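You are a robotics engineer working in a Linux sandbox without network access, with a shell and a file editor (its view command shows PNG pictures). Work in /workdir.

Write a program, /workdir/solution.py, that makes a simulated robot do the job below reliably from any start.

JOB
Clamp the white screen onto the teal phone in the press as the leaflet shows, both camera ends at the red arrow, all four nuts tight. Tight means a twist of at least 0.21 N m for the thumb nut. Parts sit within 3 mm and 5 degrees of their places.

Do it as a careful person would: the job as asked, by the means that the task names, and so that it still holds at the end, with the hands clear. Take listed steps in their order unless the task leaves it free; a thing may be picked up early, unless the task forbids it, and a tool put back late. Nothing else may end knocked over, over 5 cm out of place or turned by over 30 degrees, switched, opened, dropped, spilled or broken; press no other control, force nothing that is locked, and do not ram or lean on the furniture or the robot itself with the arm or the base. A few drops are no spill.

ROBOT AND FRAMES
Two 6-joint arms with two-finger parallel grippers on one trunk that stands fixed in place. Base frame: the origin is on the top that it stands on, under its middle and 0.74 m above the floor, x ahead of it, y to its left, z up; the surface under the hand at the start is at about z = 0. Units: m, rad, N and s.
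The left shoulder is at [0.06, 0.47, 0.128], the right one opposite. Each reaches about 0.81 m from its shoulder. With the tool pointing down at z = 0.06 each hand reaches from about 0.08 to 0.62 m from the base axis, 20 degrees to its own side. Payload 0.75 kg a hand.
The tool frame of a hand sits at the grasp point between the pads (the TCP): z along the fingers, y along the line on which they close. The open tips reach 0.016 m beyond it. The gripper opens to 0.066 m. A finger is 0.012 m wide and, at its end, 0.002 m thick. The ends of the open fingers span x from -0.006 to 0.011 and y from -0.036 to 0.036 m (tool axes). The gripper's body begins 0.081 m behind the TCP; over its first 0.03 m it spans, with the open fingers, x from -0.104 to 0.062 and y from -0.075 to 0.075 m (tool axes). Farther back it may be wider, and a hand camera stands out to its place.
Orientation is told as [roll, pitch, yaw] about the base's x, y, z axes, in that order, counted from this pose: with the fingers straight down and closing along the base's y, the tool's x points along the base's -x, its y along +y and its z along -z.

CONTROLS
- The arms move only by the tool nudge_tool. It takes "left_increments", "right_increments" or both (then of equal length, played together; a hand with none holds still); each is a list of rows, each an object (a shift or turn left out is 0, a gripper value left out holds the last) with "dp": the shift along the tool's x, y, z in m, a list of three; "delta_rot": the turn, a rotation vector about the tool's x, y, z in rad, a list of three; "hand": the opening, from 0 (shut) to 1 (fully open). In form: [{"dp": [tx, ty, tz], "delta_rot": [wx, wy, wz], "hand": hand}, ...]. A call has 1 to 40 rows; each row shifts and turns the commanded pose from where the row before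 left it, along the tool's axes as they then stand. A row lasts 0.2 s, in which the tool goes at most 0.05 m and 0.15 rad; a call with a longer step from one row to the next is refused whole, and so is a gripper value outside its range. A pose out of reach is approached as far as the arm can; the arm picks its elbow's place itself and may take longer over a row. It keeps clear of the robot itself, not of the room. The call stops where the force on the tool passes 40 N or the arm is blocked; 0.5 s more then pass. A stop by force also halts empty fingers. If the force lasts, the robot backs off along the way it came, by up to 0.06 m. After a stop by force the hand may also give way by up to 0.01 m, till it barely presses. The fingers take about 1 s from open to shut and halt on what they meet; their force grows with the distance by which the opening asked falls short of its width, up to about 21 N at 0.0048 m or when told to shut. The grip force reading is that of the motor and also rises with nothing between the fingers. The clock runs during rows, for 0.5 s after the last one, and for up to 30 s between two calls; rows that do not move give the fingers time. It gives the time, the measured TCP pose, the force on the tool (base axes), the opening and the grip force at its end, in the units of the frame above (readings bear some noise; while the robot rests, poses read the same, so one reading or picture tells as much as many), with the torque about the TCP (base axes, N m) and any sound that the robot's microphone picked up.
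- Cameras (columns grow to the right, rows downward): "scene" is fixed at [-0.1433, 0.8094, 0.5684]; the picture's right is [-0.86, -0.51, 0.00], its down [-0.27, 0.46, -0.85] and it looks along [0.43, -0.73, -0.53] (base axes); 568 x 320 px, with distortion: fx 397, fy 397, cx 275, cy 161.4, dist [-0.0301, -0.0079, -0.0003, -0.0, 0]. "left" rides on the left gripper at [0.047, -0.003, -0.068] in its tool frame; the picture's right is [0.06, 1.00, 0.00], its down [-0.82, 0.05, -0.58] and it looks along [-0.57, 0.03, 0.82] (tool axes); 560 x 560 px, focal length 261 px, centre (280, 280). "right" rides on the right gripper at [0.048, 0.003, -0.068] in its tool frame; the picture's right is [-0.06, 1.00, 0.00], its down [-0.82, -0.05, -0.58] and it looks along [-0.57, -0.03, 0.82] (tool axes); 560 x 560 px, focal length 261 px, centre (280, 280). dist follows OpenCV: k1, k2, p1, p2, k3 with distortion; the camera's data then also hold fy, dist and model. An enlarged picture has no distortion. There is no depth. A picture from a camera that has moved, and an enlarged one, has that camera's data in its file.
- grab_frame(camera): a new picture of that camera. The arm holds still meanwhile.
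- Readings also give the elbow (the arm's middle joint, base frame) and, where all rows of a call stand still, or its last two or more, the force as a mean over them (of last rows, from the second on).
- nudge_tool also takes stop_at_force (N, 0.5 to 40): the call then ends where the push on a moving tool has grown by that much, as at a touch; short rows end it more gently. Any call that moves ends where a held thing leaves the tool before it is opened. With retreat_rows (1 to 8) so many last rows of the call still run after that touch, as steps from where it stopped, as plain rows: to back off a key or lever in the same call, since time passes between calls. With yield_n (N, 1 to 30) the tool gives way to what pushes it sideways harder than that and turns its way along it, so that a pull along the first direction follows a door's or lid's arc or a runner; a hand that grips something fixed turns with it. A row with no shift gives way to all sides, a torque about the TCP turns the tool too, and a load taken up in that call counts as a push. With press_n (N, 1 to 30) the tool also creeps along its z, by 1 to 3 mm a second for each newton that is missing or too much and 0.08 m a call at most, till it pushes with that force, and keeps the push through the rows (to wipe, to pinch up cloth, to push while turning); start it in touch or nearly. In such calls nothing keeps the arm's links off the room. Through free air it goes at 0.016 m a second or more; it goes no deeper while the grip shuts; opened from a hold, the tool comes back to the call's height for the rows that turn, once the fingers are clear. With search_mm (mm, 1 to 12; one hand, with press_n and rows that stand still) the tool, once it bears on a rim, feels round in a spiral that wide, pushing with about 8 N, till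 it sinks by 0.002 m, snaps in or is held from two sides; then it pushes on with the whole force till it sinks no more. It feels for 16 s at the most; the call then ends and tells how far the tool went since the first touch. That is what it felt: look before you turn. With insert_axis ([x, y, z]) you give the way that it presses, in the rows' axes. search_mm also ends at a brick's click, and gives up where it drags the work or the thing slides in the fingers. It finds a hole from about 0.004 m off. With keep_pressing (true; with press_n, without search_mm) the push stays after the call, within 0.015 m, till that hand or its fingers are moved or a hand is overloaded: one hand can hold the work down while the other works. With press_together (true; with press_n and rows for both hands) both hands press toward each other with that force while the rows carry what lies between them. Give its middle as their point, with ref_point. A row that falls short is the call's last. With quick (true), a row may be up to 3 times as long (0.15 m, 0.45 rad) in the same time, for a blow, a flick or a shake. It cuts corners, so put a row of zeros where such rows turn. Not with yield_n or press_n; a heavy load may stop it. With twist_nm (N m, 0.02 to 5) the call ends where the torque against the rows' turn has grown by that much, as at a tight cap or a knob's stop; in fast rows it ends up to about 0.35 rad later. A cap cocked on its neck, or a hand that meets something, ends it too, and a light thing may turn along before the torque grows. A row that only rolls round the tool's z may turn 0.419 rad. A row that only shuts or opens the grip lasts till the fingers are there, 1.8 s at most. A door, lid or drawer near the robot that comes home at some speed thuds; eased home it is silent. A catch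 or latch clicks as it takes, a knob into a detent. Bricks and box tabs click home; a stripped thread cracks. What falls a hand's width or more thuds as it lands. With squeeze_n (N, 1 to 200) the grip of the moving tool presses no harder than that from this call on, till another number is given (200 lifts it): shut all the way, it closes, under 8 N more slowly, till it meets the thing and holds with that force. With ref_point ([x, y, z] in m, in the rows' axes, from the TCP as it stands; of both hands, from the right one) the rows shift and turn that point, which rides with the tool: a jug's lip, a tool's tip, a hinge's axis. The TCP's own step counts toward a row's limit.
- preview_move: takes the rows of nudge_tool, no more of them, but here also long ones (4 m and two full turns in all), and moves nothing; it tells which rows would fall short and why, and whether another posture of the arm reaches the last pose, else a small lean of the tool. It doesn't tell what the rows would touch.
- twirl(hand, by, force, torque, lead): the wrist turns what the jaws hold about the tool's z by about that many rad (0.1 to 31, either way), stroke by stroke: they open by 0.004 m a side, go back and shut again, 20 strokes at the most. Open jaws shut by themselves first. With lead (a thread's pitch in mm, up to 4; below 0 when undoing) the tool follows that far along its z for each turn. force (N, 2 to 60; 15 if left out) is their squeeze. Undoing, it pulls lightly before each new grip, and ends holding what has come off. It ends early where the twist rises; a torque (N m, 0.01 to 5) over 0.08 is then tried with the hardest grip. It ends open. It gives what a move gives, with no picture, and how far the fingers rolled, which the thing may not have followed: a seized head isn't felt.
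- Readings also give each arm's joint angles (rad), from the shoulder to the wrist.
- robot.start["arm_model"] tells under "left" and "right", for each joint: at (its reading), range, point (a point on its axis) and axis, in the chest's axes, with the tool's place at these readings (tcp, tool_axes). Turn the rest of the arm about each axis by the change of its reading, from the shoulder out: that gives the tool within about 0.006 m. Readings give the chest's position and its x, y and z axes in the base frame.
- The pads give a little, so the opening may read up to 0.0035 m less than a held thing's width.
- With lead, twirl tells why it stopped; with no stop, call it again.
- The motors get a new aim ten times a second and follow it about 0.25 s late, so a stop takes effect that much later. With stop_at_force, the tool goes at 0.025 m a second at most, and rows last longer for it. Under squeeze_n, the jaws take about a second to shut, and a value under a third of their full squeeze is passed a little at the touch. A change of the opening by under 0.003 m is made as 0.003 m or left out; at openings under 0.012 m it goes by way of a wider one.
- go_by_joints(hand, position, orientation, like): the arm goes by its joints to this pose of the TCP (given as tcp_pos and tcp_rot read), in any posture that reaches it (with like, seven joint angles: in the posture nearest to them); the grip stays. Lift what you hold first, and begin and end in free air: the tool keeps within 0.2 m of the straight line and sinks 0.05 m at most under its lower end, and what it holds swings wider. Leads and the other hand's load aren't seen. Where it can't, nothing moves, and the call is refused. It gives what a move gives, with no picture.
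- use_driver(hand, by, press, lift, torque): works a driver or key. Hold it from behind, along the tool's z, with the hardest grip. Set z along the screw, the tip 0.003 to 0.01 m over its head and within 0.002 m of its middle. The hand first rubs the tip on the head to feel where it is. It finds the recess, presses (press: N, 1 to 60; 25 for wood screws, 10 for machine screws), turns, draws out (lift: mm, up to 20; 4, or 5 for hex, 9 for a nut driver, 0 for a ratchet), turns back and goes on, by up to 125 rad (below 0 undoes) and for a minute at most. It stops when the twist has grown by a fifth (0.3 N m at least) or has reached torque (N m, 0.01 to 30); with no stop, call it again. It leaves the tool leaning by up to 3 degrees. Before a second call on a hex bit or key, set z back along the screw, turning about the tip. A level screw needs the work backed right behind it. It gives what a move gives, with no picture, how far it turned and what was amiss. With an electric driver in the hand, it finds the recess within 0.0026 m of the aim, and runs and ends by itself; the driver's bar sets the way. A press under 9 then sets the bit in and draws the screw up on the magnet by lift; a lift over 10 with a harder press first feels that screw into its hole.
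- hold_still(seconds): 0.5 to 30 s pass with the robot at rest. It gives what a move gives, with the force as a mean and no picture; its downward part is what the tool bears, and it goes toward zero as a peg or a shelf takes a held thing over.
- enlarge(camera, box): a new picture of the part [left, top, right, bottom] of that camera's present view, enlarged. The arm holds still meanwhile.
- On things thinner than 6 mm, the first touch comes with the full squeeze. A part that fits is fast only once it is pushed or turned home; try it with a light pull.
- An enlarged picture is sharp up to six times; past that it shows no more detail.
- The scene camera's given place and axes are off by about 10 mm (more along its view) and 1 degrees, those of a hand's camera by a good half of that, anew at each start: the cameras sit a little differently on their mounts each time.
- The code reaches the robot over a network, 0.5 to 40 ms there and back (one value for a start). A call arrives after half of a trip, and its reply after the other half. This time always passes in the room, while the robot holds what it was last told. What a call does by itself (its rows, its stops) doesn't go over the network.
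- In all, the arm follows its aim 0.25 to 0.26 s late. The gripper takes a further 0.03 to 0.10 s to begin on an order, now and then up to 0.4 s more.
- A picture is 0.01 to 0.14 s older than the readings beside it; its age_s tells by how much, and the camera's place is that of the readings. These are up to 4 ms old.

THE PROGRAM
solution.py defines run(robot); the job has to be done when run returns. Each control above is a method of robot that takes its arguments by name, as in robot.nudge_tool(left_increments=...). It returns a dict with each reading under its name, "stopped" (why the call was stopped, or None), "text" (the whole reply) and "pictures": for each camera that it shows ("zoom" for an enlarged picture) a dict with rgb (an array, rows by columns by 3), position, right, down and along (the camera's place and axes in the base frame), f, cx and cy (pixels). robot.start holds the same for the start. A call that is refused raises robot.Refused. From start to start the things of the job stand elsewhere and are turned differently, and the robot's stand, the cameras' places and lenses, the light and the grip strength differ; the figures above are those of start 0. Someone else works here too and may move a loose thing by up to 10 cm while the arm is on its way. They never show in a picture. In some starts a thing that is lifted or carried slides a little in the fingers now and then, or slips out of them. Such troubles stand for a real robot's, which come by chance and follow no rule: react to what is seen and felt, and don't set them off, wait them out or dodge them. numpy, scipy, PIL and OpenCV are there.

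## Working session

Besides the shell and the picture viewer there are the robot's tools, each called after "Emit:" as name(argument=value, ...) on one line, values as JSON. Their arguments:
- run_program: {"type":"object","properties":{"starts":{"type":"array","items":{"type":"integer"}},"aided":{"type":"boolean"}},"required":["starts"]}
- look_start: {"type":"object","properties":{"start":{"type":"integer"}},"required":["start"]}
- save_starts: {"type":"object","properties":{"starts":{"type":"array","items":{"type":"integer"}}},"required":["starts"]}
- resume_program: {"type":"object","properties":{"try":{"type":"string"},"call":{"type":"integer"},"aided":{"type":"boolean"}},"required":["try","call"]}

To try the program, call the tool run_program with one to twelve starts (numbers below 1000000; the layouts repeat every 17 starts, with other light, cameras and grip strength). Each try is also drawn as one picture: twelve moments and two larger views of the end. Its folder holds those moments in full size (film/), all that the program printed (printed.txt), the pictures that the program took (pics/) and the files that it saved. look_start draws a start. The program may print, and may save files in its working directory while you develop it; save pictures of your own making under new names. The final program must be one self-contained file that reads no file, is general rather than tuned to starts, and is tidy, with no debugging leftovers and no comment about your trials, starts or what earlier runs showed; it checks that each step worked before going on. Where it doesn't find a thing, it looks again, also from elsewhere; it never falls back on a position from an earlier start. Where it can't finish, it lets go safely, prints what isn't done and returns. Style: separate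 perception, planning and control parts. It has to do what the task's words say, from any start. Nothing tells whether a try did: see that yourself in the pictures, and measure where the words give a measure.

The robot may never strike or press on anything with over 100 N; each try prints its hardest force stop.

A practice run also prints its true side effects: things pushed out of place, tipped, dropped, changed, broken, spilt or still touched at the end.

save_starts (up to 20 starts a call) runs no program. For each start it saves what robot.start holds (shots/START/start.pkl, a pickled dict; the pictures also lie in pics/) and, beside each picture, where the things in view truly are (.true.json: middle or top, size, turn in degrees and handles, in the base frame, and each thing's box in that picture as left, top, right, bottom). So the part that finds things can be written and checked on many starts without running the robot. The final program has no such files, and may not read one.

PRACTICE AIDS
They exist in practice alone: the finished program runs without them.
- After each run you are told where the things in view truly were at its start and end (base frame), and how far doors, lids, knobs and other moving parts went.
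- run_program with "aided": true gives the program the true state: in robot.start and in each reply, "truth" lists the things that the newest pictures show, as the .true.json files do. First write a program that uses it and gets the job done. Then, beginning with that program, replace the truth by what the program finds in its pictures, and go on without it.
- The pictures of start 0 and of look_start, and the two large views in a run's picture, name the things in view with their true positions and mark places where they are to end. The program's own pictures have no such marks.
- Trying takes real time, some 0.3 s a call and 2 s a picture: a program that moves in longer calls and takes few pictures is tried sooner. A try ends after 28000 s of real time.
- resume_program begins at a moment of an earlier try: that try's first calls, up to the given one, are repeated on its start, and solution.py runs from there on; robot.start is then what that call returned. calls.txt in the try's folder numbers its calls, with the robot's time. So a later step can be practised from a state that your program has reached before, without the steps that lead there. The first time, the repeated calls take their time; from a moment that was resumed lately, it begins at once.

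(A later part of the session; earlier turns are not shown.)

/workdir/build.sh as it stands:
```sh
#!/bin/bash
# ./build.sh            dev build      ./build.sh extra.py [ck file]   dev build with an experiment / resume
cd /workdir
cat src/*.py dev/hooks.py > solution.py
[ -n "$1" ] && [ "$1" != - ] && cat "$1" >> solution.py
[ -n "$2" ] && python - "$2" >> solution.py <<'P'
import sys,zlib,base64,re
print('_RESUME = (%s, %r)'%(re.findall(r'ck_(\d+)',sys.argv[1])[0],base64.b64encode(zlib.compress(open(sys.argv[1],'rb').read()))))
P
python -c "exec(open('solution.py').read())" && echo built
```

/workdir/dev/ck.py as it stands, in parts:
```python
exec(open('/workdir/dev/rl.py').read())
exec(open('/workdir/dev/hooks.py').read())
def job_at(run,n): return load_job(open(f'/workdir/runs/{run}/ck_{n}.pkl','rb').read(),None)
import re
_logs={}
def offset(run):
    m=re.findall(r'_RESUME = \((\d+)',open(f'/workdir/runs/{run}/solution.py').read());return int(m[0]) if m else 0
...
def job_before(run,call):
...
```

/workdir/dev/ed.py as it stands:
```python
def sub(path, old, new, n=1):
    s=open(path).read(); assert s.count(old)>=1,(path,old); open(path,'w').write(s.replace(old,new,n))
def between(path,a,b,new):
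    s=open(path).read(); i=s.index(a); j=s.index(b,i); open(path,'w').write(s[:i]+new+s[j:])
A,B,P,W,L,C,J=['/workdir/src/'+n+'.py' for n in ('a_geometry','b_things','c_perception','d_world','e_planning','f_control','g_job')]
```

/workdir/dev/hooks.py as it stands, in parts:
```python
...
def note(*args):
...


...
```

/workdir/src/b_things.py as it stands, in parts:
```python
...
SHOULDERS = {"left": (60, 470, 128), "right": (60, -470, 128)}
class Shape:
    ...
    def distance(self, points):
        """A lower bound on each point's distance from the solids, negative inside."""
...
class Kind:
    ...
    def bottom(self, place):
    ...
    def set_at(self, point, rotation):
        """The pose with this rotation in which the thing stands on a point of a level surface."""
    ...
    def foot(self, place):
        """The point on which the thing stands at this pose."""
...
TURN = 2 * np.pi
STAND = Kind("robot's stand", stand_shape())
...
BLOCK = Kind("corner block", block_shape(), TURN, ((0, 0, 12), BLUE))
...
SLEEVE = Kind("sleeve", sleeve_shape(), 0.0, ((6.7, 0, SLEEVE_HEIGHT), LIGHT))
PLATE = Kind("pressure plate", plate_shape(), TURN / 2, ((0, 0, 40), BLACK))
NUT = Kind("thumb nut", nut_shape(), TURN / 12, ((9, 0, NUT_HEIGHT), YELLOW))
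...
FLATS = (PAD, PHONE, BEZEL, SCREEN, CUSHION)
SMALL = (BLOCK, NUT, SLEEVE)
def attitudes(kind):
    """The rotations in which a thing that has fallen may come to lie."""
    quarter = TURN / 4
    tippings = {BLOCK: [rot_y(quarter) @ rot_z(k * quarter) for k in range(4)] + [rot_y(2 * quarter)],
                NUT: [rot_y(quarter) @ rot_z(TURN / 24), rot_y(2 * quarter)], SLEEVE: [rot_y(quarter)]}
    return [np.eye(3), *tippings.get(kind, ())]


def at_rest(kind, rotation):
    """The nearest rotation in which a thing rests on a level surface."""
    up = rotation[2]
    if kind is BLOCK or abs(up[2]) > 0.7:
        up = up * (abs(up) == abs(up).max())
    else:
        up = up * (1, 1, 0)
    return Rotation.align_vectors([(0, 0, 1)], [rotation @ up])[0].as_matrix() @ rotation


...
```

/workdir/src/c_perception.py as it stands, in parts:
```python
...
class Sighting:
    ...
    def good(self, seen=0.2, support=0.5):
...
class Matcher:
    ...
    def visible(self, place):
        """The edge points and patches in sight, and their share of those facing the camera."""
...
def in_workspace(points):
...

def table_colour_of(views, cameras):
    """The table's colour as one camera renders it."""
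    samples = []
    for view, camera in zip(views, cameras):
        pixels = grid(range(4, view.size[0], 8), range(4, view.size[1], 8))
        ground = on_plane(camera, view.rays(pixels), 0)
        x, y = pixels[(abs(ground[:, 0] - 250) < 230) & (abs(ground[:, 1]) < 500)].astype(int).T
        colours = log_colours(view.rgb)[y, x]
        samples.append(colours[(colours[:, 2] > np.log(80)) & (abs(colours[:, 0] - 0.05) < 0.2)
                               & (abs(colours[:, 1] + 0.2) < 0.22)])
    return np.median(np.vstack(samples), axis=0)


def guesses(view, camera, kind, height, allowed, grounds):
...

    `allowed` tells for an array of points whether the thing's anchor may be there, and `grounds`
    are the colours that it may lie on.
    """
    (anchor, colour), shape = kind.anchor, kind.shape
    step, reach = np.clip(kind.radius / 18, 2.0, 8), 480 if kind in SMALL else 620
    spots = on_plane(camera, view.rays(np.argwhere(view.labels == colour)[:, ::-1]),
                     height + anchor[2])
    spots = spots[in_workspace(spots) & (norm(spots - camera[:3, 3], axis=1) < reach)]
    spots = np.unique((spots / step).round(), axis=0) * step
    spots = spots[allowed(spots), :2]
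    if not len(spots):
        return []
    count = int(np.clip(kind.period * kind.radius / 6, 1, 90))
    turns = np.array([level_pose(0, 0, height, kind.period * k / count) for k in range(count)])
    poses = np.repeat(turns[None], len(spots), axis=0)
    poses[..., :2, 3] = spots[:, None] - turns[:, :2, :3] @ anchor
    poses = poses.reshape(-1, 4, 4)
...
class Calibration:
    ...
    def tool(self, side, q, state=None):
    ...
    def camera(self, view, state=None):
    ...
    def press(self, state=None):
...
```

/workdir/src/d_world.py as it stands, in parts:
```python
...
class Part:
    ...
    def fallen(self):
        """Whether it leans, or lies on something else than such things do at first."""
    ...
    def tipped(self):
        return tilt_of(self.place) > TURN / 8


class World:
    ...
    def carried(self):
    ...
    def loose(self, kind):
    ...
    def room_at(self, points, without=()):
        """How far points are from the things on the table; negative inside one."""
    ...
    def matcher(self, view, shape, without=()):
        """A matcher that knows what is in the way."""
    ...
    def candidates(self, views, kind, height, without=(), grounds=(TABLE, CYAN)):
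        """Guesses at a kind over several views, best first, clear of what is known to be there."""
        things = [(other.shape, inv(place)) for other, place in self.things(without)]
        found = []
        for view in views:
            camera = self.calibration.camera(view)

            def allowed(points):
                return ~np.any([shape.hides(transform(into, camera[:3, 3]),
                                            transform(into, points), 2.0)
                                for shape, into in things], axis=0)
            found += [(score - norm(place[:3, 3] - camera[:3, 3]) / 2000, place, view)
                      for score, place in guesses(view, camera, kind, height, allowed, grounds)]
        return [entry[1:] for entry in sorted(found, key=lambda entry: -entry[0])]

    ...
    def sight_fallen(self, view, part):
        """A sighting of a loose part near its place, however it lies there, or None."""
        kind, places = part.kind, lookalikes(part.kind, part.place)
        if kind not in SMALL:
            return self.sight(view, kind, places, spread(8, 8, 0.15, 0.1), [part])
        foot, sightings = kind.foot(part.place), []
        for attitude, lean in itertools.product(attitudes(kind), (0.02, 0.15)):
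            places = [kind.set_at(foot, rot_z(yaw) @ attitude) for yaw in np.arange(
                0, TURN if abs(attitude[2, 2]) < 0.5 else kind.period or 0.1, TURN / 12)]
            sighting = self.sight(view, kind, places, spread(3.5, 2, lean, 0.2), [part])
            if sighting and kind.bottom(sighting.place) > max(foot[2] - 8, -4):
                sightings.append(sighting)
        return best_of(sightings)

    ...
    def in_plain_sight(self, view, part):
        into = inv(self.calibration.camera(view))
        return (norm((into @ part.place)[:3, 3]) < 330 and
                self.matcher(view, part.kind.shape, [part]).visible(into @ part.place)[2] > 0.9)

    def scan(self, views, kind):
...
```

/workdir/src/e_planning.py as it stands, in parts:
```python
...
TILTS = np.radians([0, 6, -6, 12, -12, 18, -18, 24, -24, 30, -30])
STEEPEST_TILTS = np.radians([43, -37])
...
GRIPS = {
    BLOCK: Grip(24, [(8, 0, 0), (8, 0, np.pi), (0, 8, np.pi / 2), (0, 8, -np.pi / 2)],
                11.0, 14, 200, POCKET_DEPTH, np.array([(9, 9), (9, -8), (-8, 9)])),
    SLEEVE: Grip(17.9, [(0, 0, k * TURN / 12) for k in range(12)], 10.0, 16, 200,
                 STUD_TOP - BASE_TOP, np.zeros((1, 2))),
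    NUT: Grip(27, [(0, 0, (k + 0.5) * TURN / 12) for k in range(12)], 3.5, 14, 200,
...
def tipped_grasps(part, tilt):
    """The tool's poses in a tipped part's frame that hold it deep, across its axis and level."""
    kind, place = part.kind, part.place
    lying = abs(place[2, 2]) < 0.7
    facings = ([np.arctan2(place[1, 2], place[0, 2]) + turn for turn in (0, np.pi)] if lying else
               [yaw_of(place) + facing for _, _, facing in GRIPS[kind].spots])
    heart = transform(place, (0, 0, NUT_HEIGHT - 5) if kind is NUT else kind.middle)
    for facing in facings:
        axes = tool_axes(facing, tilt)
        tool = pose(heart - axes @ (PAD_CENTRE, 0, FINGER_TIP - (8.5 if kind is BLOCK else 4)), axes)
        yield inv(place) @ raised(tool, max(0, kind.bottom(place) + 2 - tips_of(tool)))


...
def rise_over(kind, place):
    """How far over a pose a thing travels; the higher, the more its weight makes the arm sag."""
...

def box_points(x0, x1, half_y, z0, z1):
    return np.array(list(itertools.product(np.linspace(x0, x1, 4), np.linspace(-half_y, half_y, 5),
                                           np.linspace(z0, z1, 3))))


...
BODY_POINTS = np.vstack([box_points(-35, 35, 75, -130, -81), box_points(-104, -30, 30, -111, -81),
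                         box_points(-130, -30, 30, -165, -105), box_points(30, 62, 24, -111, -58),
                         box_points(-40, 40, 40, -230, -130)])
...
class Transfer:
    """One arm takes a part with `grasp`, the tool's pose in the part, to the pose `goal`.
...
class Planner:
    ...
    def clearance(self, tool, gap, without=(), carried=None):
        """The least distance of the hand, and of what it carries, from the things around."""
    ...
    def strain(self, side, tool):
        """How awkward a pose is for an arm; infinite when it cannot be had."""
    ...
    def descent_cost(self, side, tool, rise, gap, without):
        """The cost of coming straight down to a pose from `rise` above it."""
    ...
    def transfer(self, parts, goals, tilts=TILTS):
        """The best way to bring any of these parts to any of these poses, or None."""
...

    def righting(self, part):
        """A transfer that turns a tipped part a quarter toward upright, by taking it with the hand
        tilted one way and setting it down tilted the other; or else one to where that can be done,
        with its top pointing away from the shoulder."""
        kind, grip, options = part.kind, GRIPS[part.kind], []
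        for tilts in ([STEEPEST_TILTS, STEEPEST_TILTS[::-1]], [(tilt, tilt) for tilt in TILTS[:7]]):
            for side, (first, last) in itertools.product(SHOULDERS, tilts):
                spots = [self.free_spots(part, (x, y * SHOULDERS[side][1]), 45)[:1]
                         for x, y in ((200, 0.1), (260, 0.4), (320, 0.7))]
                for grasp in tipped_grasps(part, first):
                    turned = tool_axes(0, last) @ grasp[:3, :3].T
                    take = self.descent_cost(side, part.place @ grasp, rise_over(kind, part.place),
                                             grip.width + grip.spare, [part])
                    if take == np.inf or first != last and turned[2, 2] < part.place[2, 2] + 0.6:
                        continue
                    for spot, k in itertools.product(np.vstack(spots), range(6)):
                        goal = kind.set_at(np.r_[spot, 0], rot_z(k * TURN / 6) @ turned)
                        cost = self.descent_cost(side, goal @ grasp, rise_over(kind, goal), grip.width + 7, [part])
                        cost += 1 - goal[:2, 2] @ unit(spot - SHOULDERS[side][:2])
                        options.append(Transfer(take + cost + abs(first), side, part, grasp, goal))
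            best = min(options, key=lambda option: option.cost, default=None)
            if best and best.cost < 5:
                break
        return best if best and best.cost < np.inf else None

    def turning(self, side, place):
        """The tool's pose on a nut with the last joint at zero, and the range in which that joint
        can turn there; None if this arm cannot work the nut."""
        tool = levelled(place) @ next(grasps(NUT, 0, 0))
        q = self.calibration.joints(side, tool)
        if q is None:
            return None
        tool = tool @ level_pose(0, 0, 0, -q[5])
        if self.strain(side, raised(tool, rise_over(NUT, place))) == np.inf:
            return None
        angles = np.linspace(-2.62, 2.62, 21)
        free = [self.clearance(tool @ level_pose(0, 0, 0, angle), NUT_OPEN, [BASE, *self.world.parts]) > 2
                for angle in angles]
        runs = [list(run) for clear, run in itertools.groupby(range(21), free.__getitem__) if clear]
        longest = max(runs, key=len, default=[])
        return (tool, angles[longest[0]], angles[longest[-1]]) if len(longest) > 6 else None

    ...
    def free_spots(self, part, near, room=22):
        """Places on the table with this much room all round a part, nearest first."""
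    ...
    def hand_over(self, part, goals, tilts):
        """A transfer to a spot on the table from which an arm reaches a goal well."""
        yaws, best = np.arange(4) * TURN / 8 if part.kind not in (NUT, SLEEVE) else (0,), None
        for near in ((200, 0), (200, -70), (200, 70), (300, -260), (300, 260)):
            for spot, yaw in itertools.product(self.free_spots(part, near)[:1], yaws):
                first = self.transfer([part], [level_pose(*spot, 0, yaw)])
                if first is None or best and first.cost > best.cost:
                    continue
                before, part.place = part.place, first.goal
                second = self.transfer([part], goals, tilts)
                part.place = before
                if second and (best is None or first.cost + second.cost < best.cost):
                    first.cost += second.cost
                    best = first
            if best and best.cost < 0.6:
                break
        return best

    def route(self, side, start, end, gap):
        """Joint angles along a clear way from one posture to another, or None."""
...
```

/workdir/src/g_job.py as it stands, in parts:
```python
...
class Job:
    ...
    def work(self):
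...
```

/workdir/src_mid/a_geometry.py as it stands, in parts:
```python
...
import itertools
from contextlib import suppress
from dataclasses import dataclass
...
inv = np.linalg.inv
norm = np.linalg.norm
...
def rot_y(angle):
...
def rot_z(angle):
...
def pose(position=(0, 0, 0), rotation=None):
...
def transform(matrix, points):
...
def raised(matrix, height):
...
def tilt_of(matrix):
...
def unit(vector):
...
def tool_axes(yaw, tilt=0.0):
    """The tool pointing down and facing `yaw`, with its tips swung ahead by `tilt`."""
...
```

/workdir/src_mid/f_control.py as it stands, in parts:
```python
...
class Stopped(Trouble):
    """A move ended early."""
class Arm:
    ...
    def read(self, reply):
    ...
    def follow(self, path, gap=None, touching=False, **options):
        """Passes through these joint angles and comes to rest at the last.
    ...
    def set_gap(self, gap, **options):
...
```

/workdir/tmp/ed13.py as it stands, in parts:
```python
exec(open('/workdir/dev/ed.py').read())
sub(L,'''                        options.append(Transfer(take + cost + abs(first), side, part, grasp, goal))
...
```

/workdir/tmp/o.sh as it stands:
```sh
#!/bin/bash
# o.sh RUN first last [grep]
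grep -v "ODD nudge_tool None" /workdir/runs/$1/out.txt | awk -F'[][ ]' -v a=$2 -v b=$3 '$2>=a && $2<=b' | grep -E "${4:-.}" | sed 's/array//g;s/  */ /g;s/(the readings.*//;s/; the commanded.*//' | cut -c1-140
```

```bash
cd /workdir && cat > tmp/ed14.py <<'EOF'
exec(open('/workdir/dev/ed.py').read())
between(L,'    def righting(self','    def turning','''    def tippings(self, part, tilts):
        """Transfers, best first, that take a tipped part with the first tilt of a pair and set it
        down with the second, which turns it toward upright if the two differ."""
        kind, grip, options = part.kind, GRIPS[part.kind], []
        for side in SHOULDERS:
            spots = np.vstack([self.free_spots(part, (x, y * SHOULDERS[side][1]), 45)[:1]
                               for x, y in ((200, 0.1), (220, 0.4), (260, 0.8), (320, 0.7))])
            for first, last in tilts:
                for grasp in tipped_grasps(part, first):
                    turned = tool_axes(0, last) @ grasp[:3, :3].T
                    take = self.descent_cost(side, part.place @ grasp, rise_over(kind, part.place),
                                             grip.width + grip.spare, [part])
                    if take == np.inf or first != last and turned[2, 2] < part.place[2, 2] + 0.6:
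                        continue
                    for spot, k in itertools.product(spots, range(6)):
                        goal = kind.set_at(np.r_[spot, 0], rot_z(k * TURN / 6) @ turned)
                        cost = self.descent_cost(side, goal @ grasp, rise_over(kind, goal), grip.width + 7, [part])
                        cost += 1 - goal[:2, 2] @ unit(spot - SHOULDERS[side][:2])
                        options.append(Transfer(take + cost + abs(first), side, part, grasp, goal))
        return sorted((option for option in options if option.cost < np.inf), key=lambda option: option.cost)

    def righting(self, part):
        """A transfer that turns a tipped part a quarter toward upright, or else one to a place
        where that can be done; or None."""
        steep = STEEPEST_TILTS, STEEPEST_TILTS[::-1]
        direct = next(iter(self.tippings(part, steep)), None)
        if direct is None or direct.cost > 5:
            for move in self.tippings(part, [(tilt, tilt) for tilt in TILTS[:7]])[:60:2]:
                with supposing(part, move.goal):
                    if any(option.cost < 4 for option in self.tippings(part, steep)):
                        return move
        return direct

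''')
sub(L,'''                before, part.place = part.place, first.goal
                second = self.transfer([part], goals, tilts)
                part.place = before
''','''                with supposing(part, first.goal):
                    second = self.transfer([part], goals, tilts)
''')
sub(L,'''def box_points(''','''@contextmanager
def supposing(part, place):
    """Lets the plans made meanwhile take a part to lie at this pose."""
    before, part.place = part.place, place
    yield
    part.place = before


def box_points(''')
sub(A,'from contextlib import suppress','from contextlib import contextmanager, suppress')
EOF
python tmp/ed14.py && ./build.sh && grep checkpoint runs/033_start11/out.txt | tr '\n' ' ' && cat > tmp/k5.py <<'EOF'
exec(open('/workdir/dev/ck.py').read())
job=job_before('033_start11',303);w=job.world;pl=job.planner
p=[p for p in w.loose(NUT) if p.tipped()][0];print(p.place)
t=time.time();r=pl.righting(p);print(r.side,r.cost,r.goal,time.time()-t)
for side in SHOULDERS:
  for first in STEEPEST_TILTS:
    for g in tipped_grasps(p,first):
        T=p.place@g;print(side,first,pl.strain(side,T),pl.clearance(T,41,[p]),pl.clearance(raised(T,72),66,[p]),transform(T,BODY_POINTS)[:,2].min(),STAND.shape.distance(transform(T,BODY_POINTS)).min())
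EOF
python tmp/k5.py; python tmp/v.py 033_start11 3 420 176 178 252 448 450 258
```

```text
built
[87 148s] checkpoint [115 188s] checkpoint [142 225s] checkpoint [170 272s] checkpoint [197 315s] checkpoint [227 391s] checkpoint [247 422s] checkpoint [276 476s] checkpoint [301 512s] checkpoint [325 541s] checkpoint [349 571s] checkpoint [373 600s] checkpoint [397 630s] checkpoint [418 659s] checkpoint [438 688s] checkpoint [471 777s] checkpoint [[ -0.61  -0.61   0.5  216.13]
 [ -0.35  -0.35  -0.87 -13.63]
 [  0.71  -0.71   0.    13.53]
 [  0.     0.     0.     1.  ]]
right 0.33261855117355044 [[   0.61    0.61    0.5   236.25]
 [  -0.35   -0.35    0.87 -366.5 ]
 [   0.71   -0.71    0.     13.53]
 [   0.      0.      0.      1.  ]] 2.5431067943573
left 0.7504915783575618 inf 0.1782431029156406 30.0 24.103495785314845 50.905975169627595
left 0.7504915783575618 inf -1.3965042146851872 30.0 24.103495785314813 133.1038521040505
left -0.6457718232379019 inf -7.357165949617212 30.0 23.9329508761352 134.4329148913217
left -0.6457718232379019 inf 5.316228370046716 30.0 23.932950876135237 52.339534752748776
right 0.7504915783575618 1.6493509312727492 0.1782431029156406 30.0 24.103495785314845 50.905975169627595
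right 0.7504915783575618 0.15231383576014712 -1.3965042146851872 30.0 24.103495785314813 133.1038521040505
right -0.6457718232379019 0.07407300251097337 -7.357165949617212 30.0 23.9329508761352 134.4329148913217
right -0.6457718232379019 0.6915010601899381 5.316228370046716 30.0 23.932950876135237 52.339534752748776
```

View /workdir/tmp/a.png

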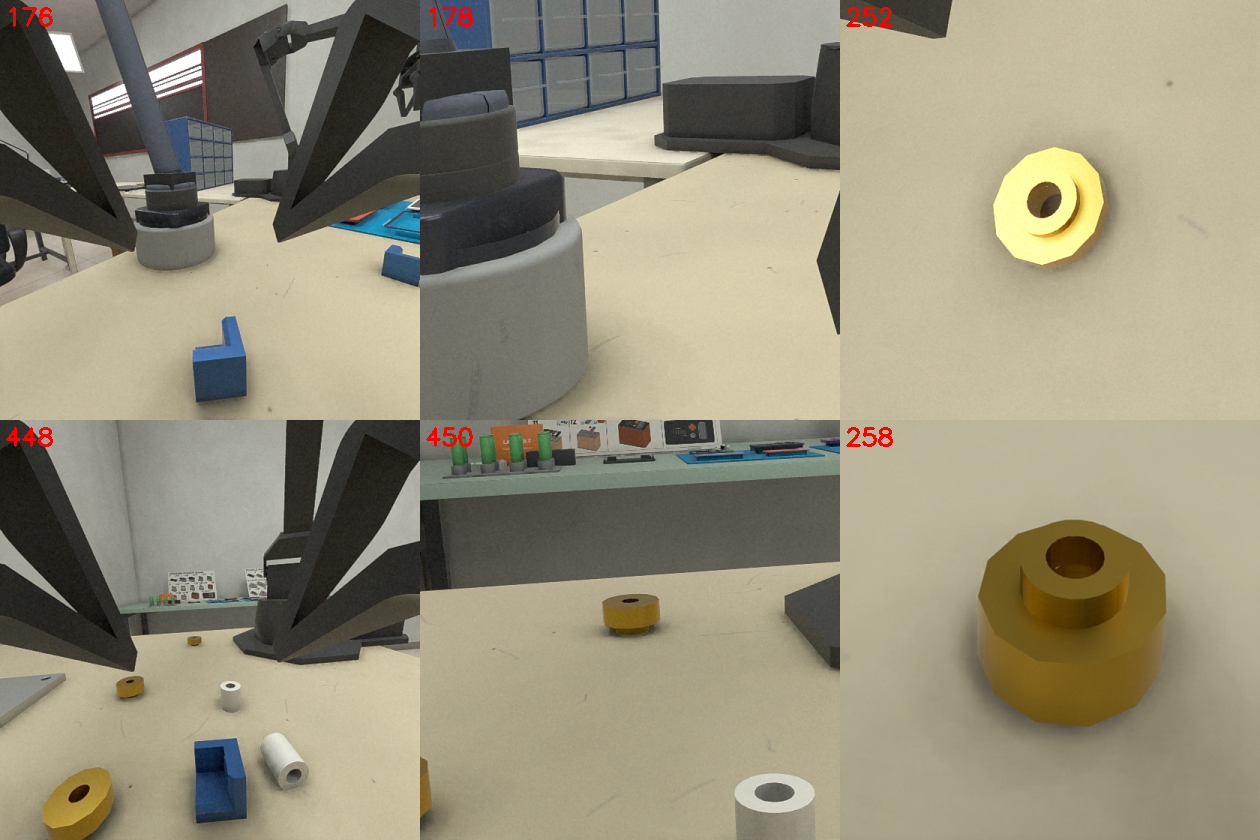

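```bash
cd /workdir && cat > tmp/ed15.py <<'EOF'
exec(open('/workdir/dev/ed.py').read())
sub(P,'''    spots = spots[in_workspace(spots) & (norm(spots - camera[:3, 3], axis=1) < reach)]
''','''    spots = spots[in_workspace(spots) & overlooks(camera, spots, reach)]
''')
sub(P,'''def table_colour_of''','''def overlooks(camera, points, reach):
    """Which points lie near enough to a camera, and steeply enough under it, to be judged."""
    ways = camera[:3, 3] - points
    return norm(ways, axis=-1) < np.minimum(reach, ways[..., 2] / 0.42)


def table_colour_of''')
sub(W,'''        into = inv(self.calibration.camera(view))
        return (norm((into @ part.place)[:3, 3]) < 330 and
                self.matcher(view, part.kind.shape, [part]).visible(into @ part.place)[2] > 0.9)
''','''        camera = self.calibration.camera(view)
        return (overlooks(camera, part.place[:3, 3], 330) and
                self.matcher(view, part.kind.shape, [part]).visible(inv(camera) @ part.place)[2] > 0.9)
''')
EOF
python tmp/ed15.py && ./build.sh; for f in runs/0{1,2,3}*/out.txt; do grep -H -B4 "left the tool" $f | grep -E "left the tool|take|hold|arrived|PLAN|twist" | sed 's/; the commanded.*//;s/runs.//;s/.out.txt//' | cut -c1-130 | tail -4; done
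```

```text
built
021_start5:[645 919s] ODD nudge_tool stopped in row 14 (right hand): the held thing left the tool
022_start5-[1022 1346s] twist -0.06 idle 0.07 q6 1.993 gap 25.1 [(array([323.,  54.,  57.]), 165.0, 0, [0.049, 0.064])]
022_start5:[1036 1361s] ODD nudge_tool stopped in row 4 (left hand): the held thing left the tool
022_start5-[1215 1551s] twist -0.17 idle 0.07 q6 0.163 gap 25.4 [(array([159.,   0.,  57.]), -22.0, 0, [0.049, 0.064])]
022_start5:[1230 1569s] ODD nudge_tool stopped in row 3 (left hand): the held thing left the tool
023_start3-[671 1020s] take thumb nut at [ 394.6  -509.25   -1.2 ] err [ 0.63 -1.81 -1.72 -0.12  0.1  -0.02]
023_start3-[675 1025s] hold [-0.52 -0.04 -0.07  0.05  0.29  8.28] gap 25.2 
023_start3:[676 1028s] ODD nudge_tool stopped in row 9 (right hand): the held thing left the tool
023_start3:[676 1028s] TROUBLE stopped in row 9 (right hand): the held thing left the tool
027_start12:[104 162s] ODD nudge_tool stopped in row 2 (left hand): the held thing left the tool
027_start16-[900 1187s] PLAN thumb nut right cost 0.62 tilt 0 seat [444.92 -49.5 ]
027_start16-[908 1201s] take thumb nut at [ 276.23 -266.27   -1.16] err [-0.35  0.1   0.82 -0.06 -0.38 -0.02]
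027_start16:[910 1205s] ODD nudge_tool stopped in row 6 (right hand): the held thing left the tool
027_start16:[910 1205s] TROUBLE stopped in row 6 (right hand): the held thing left the tool
030_start13-[714 984s] twist 0.28 idle 0 q6 1.943 gap 22.9 [(array([ 331., -117.,    8.]), -94.0, 0, [0.0, 0.015])]
030_start13-[715 985s] twist 0.27 idle 0 q6 1.979 gap 22.1 [(array([ 331., -117.,    8.]), -94.0, 0, [0.0, 0.015])]
030_start13-[716 986s] twist 0.42 idle 0 q6 2.001 gap 22.1 [(array([ 331., -117.,    8.]), -94.0, 0, [0.0, 0.015])]
030_start13:[718 988s] ODD nudge_tool stopped in row 2 (right hand): the held thing left the tool
030_start15-[519 758s] PLAN pressure plate right cost 0.81 tilt 18 seat [316.44  49.4 ]
030_start15-[532 780s] take pressure plate at [ 448.89 -280.51    0.99] err [-0.27 -1.01 -1.29  0.23  0.06 -0.05]
030_start15:[534 785s] ODD nudge_tool stopped in row 10 (right hand): the held thing left the tool
030_start15:[534 785s] TROUBLE stopped in row 10 (right hand): the held thing left the tool
```

```bash
cd /workdir && cat > dev/t2.py <<'EOF'


_DROPS = None
_plain_travel = Job.travel


def _travel(self, q, gap=None):
    part, arm = self.world.carried(), self.arm
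    todo = [d for d in _DROPS if part and d[0] is part.kind and not part.fallen()]
    if not todo:
        return _plain_travel(self, q, gap)
    _DROPS.remove(todo[0])
    if todo[0][1] is None:
        return _plain_travel(self, q, gap)
    path = self.planner.route(arm.side, arm.q, q, arm.gap)
    arm.follow(path[:max(1, int(round(todo[0][1] * len(path))))])
    place = arm.tool() @ part.hold
    arm.set_gap(GRIPS[part.kind].width + 4)
    arm.hold = None
    arm.set_gap(GRIPS[part.kind].width + 8)
    arm.set_gap(0)
    note("INJECTED", part.kind.name, todo[0][1], place[:3, 3], "in press frame", (inv(self.calibration.press()) @ place)[:3, 3])
    raise Stopped("injected drop")


Job.travel = _travel


def _main(job):
    global _DROPS
    if _DROPS is None:
        rng = np.random.default_rng(int(abs(job.arms["left"].q.sum() * 1e6)) + int(job.lenses["left"]["rgb"].sum()))
        kinds = [BLOCK, SLEEVE, NUT, (*FLATS, PLATE)[rng.integers(6)]]
        _DROPS = []
        for kind in kinds:
            if kind in SMALL:
                _DROPS += [(kind, None)] * int(rng.integers(4))
            _DROPS.append((kind, min(1.0, rng.uniform(0, 1.25))))
        note("DROPS", [(k.name, f) for k, f in _DROPS])
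    job.work()
EOF
(cat dev/t2.py; echo "_DROPS = [(NUT, 1.0), (NUT, None), (NUT, 0.85), (NUT, None), (NUT, 0.3)]") > tmp/x.py; ./build.sh tmp/x.py runs/030_start11/ck_535.pkl
```

```text
built
```

Emit:
resume_program(try="030_start11", call=535, aided=true)

```text
start 11: the program ran to its end; ended at 1956 s after 895 calls; force stops 0; side effects: none; picture: runs/034_start11/film.png
truly, at the start (base frame, m): press base middle [0.361, -0.032, 0.028], turned 90.0 degrees; silicone pad middle [0.196, 0.254, 0.013], turned -110.0 degrees; teal phone body middle [0.248, 0.395, 0.014], turned -110.0 degrees; screen bezel middle [0.278, 0.223, 0.012], turned -110.0 degrees; white touch screen middle [0.331, 0.364, 0.012], turned -110.0 degrees; yellow cushion middle [0.361, 0.193, 0.014], turned -110.0 degrees; corner block middle [0.372, -0.196, 0.012], turned -124.0 degrees; spacer sleeve middle [0.256, -0.025, 0.011], turned 151.0 degrees; corner block middle [0.227, 0.051, 0.012], turned 159.0 degrees; spacer sleeve middle [0.383, -0.443, 0.011], turned -139.0 degrees; corner block middle [0.247, -0.445, 0.012], turned -17.0 degrees; spacer sleeve middle [0.212, -0.294, 0.011], turned -4.0 degrees; corner block middle [0.125, -0.107, 0.012], turned -53.0 degrees; spacer sleeve middle [0.243, -0.092, 0.011], turned 25.0 degrees; pressure plate middle [0.47, -0.29, 0.02], turned -90.0 degrees; thumb nut middle [0.302, -0.217, 0.008], turned 106.0 degrees
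truly, at the end (base frame, m): press base middle [0.36, -0.032, 0.028], turned 90.0 degrees; spacer sleeve middle [0.314, 0.054, 0.029], turned 145.0 degrees; pressure plate middle [0.36, -0.031, 0.059], turned -90.0 degrees; thumb nut middle [0.406, 0.054, 0.057], turned -108.0 degrees; thumb nut middle [0.314, -0.118, 0.057], turned -143.0 degrees; thumb nut middle [0.314, 0.054, 0.057], turned 65.0 degrees; thumb nut middle [0.406, -0.118, 0.057], turned 165.0 degrees; phone parts rest middle [0.301, 0.295, 0.006], turned -110.0 degrees
```

```bash
cd /workdir && tmp/o.sh 034_start11 0 3000 | grep -v -E "change|checkpoint|\] hold|\] take|\] twist|\] nut z|\] press|ready|above|arrived|\] down" | cut -c1-130
```

```text
[535 0s] PLAN thumb nut right cost 0.02 tilt 0 seat [ 403.27 -115.11]
[551 774s] INJECTED thumb nut 1.0 [ 386.9 -121.09 64.95] in press frame [-91.99 -29.65 64.95]
[551 774s] TROUBLE injected drop
[558 786s] search thumb nut [ 386.89 -121.28]
[558 786s] NEW sleeve [495.41 64.81 0. ]
[560 787s] DOUBT sleeve None
[560 787s] FOUND sup 1.00 col 1.00 seen 0.30 (([512.7 , 58.53, 0.07]), ([-0.94, 0.07, 0.32]))
[560 787s] suspect thumb nut [ 389. -120. 49.]
[562 791s] PLAN thumb nut right cost 0.02 tilt 0 seat [ 403.27 -115.11]
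[583 814s] stud [-0.27 -0.18 -1.1 -0.08 0.34 -0.05]
[592 826s] started 5.62 [(([ 302., -217., 8.]), 106.0, 0, [0.0, 0.015])]
[691 955s] TWIST 0.42
[696 964s] check press [ 1.33 2. 0. 0. 0. -0.31] [(([361., -32., 28.]), 90.0, 0, [0.0, 0.056])]
[696 964s] PLAN thumb nut right cost 0.02 tilt 0 seat [ 310.73 -114.38]
[699 970s] NEW sleeve [488.98 -84.35 0. ]
[701 972s] DOUBT sleeve None
[701 972s] FOUND None None
[717 993s] stud [-0.5 -1.65 -1.03 -0.1 0.07 -0.02]
[726 1005s] started 5.82 [(([ 302., -217., 8.]), 106.0, 0, [0.0, 0.015])]
[820 1127s] TWIST 0.42
[825 1133s] check press [ 0.66 0.32 0. 0. 0. -0.03] [(([361., -32., 28.]), 90.0, 0, [0.0, 0.056])]
[825 1133s] PLAN thumb nut right cost 0.03 tilt 0 table [200. 0.]
[841 1157s] INJECTED thumb nut 0.85 [221.29 -22.21 71.09] in press frame [ 6.33 135.63 71.09]
[841 1157s] TROUBLE injected drop
[848 1164s] search thumb nut [222.27 -22.78]
[848 1164s] NEW thumb nut [ 251.39 -133.39 0. ]
[850 1165s] DOUBT thumb nut sup 0.82 col 1.00 seen 0.83
[850 1165s] FOUND sup 0.80 col 1.00 seen 0.85 (([ 251.38, -133.3 , 0.33]), ([-0., -0., -1.]))
[850 1165s] PLAN thumb nut right cost 1.07 tilt 143 table [ 376.31 -306.4 ]
[858 1176s] DOUBT thumb nut sup 0.80 col 1.00 seen 1.00
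[858 1176s] FOUND sup 0.80 col 1.00 seen 1.00 (([ 250.39, -133.42, -0.4 ]), ([ 0. , -0.01, -1. ]))
[869 1196s] put down [ 380.81 -299.31 0. ] [-0.26 -0.97 -0. ] [ 0.81 0.62 0.72 0.24 -0.21 0.44]
[872 1200s] PLAN thumb nut right cost 1.71 tilt 53 table [ 379.35 -301.13]
[893 1228s] put down [ 380.44 -299.86 -0. ] [0. 0. 1.] [ 0.37 0.13 0.64 0.2 -0.2 -0.42]
[896 1232s] PLAN thumb nut right cost 0.02 tilt 0 table [200. 0.]
[899 1238s] NEW thumb nut [ 332.06 -236.46 0. ]
[916 1258s] put down [199.98 -2. -0. ] [-0. -0. 1.] [ 0.02 -1.87 0.47 -0.69 0.22 -0.02]
[919 1263s] PLAN thumb nut left cost 0.02 tilt 0 seat [310.91 57.51]
[934 1288s] TROUBLE the nut sits askew in the fingers
[940 1295s] INJECTED thumb nut 0.3 [199.62 -2.24 77.65] in press frame [ 26.29 157.31 77.65]
[946 1301s] check press [-0.04 -0.18 0. 0. 0. 0.05] [(([361., -32., 28.]), 90.0, 0, [0.0, 0.056])]
[946 1301s] PLAN thumb nut right cost 0.03 tilt 0 table [200. 0.]
[950 1312s] NEW sleeve [487.88 -91.93 0. ]
[952 1313s] DOUBT sleeve None
[952 1313s] FOUND sup 0.45 col 0.77 seen 0.95 (([497.89, -92.26, 7.77]), ([-1. , 0. , 0.01]))
[968 1335s] put down [200.09 0.11 -0. ] [0. 0. 1.] [ 0.05 0.13 0.29 -0.12 -0.22 -0.32]
[971 1340s] PLAN thumb nut left cost 0.03 tilt 0 seat [310.8 57.29]
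[975 1352s] NEW thumb nut [139.21 43.38 0. ]
[977 1354s] DOUBT thumb nut None
[977 1354s] FOUND None None
[993 1376s] stud [-0.18 -0.5 0.55 -0.25 0.08 -0.02]
[1002 1388s] started 5.79 [(([142., 43., 11.]), 82.0, 42, [-0.007, 0.028])]
[1099 1506s] TWIST 0.41
[1104 1515s] check press [-0.04 -0.71 0. 0. 0. -0.08] [(([361., -32., 28.]), 90.0, 0, [0.0, 0.056])]
[1104 1515s] PLAN thumb nut right cost 0.34 tilt 0 table [200. 0.]
[1111 1527s] search thumb nut [ 310.37 -332.36]
[1114 1530s] search thumb nut [ 380. -400.]
[1117 1534s] search thumb nut [ 220. -400.]
[1117 1534s] NEW sleeve [ 487.4 -127.29 0. ]
[1119 1535s] DOUBT sleeve None
[1119 1535s] FOUND sup 0.68 col 1.00 seen 0.92 (([ 497.45, -132.16, 5.65]), ([-0.95, 0.04, 0.3 ]))
[1122 1541s] search thumb nut [ 380. -240.]
[1122 1541s] NEW sleeve [494.69 -56.52 0. ]
[1124 1543s] DOUBT sleeve None
[1124 1543s] FOUND sup 0.61 col 1.00 seen 0.70 (([506.75, -52.14, 3.11]), ([-0.92, 0.02, 0.39]))
[1124 1543s] suspect thumb nut [ 315. -124. 49.]
[1129 1549s] search thumb nut [ 220. -240.]
[1129 1549s] suspect thumb nut [307. 38. 49.]
[1131 1550s] DOUBT thumb nut None
[1131 1550s] FOUND sup 0.97 col 0.92 seen 0.91 (([311.15, 55.02, 49.96]), ([-0., -0., 1.]))
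[1134 1560s] search thumb nut [ 310.37 -332.36]
[1138 1570s] search thumb nut [ 310.37 -332.36]
[1141 1577s] search thumb nut [ 380. -560.]
[1144 1581s] search thumb nut [ 540. -400.]
[1147 1586s] search thumb nut [ 220. -560.]
[1150 1591s] search thumb nut [ 540. -240.]
[1153 1595s] search thumb nut [380. -80.]
[1153 1595s] NEW sleeve [493.87 227.47 0. ]
[1155 1596s] DOUBT sleeve None
[1155 1596s] FOUND sup 0.59 col 1.00 seen 0.67 (([497.09, 236.66, 0.65]), ([-0.9 , -0.2 , 0.39]))
[1158 1604s] search thumb nut [ 60. -240.]
[1158 1604s] NEW thumb nut [138.32 40.58 0. ]
[1160 1605s] DOUBT thumb nut None
[1160 1605s] FOUND sup 0.63 col 1.00 seen 1.00 (([141.14, 46.98, -2.83]), ([-0.94, 0.28, -0.21]))
[1160 1605s] PLAN thumb nut left cost 0.84 tilt 108 table [223.67 106.36]
[1166 1624s] DOUBT thumb nut None
[1166 1624s] FOUND None None
[1169 1634s] search thumb nut [140.27 48.41]
[1169 1634s] NEW thumb nut [138.13 44.01 0. ]
[1171 1635s] DOUBT thumb nut None
[1171 1635s] FOUND sup 0.94 col 0.92 seen 1.00 (([137. , 43.47, -0.82]), ([-0.62, 0.26, 0.74]))
[1171 1635s] PLAN thumb nut left cost 0.55 tilt 0 seat [402.93 57.21]
[1194 1677s] stud [ 0.05 -0.86 0.37 -0.1 0. 0.01]
[1201 1686s] started 5.67 [(([406., 54., 62.]), 93.0, 0, [0.055, 0.07])]
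[1314 1820s] TWIST 0.41
[1319 1825s] check press [-0.33 -0.54 0. 0. 0. 0.32] [(([360., -32., 28.]), 90.0, 0, [0.0, 0.056])]
[1350 1861s] TWIST 0.46
[1355 1868s] check press [0.41 0. 0. 0. 0. 0.04] [(([360., -32., 28.]), 90.0, 0, [0.0, 0.056])]
[1369 1883s] TWIST 0.5
[1374 1889s] check press [-0.16 0.08 0. 0. 0. -0.01] [(([360., -32., 28.]), 90.0, 0, [0.0, 0.056])]
[1393 1914s] TWIST 0.49
[1398 1920s] check press [-0.24 -0.23 0. 0. 0. -0.01] [(([360., -32., 28.]), 90.0, 0, [0.0, 0.056])]
[1424 1945s] TWIST 0.48
[1429 1951s] check press [-0.29 0.12 0. 0. 0. 0.04] [(([360., -32., 28.]), 90.0, 0, [0.0, 0.056])]
[1430 1956s] DONE
[1430 1956s] end; real 1606 s, cpu 107 s
```

```bash
cd /workdir && cat > tmp/ed16.py <<'EOF'
exec(open('/workdir/dev/ed.py').read())
sub(B,'NUT: [rot_y(quarter) @ rot_z(TURN / 24), rot_y(2 * quarter)], SLEEVE: [rot_y(quarter)]}',
 'NUT: [rot_y(angle) @ rot_z(TURN / 24) for angle in (0.72, quarter, 2 * quarter)],\n                SLEEVE: [rot_y(quarter)]}')
sub(B,'if kind is BLOCK or abs(up[2]) > 0.7:','if kind is BLOCK or abs(up[2]) > 0.5:')
sub(L,'lying = abs(place[2, 2]) < 0.7','lying = abs(place[2, 2]) < 0.5')
sub(W,'return tilt_of(self.place) > TURN / 8','return self.place[2, 2] < 0.5')
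sub(W,'0, TURN if abs(attitude[2, 2]) < 0.5 else','0, TURN if abs(attitude[2, 2]) < 0.9 else')
sub(W,'''            if sighting and kind.bottom(sighting.place) > max(foot[2] - 8, -4):
''','''            if (sighting and sighting.good(0.5, 0.7) and kind.bottom(sighting.place) > max(foot[2] - 8, -4)
                    and self.room_at(transform(sighting.place, [kind.middle]), [part]) > 3):
''')
EOF
python tmp/ed16.py && ./build.sh dev/t2.py && python tmp/k3.py
```

```text
built
[(np.float32(0.97), array([ 211.3, -292. ])), (np.float32(0.88), array([ 237.3, -360. ])), (np.float32(0.86), array([ 483.3, -154. ])), (np.float32(0.84), array([481.3, -90. ])), (np.float32(0.83), array([ 481.3, -138. ])), (np.float32(0.82), array([481.3, -74. ]))]
[(np.float32(0.97), array([ 211.3, -292. ])), (np.float32(0.88), array([ 237.3, -360. ])), (np.float32(0.86), array([ 483.3, -154. ])), (np.float32(0.84), array([481.3, -90. ])), (np.float32(0.83), array([ 481.3, -138. ])), (np.float32(0.82), array([481.3, -74. ]))]
corner block sup 0.94 col 1.00 seen 1.00 (np.float64(1.42), array([ 257.92, -362.15,   -2.75]), array([-0., -0., -1.])) 15.5924551486969
sleeve sup 0.90 col 1.00 seen 1.00 (np.float64(1.4), array([ 235.11, -355.52,    0.25]), array([-1.  ,  0.04,  0.  ])) 2.481656074523926
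thumb nut sup 0.76 col 1.00 seen 1.00 (np.float64(1.2), array([ 260.28, -198.42,   -1.87]), array([-0.8 ,  0.61, -0.  ])) 6.365569591522217
```

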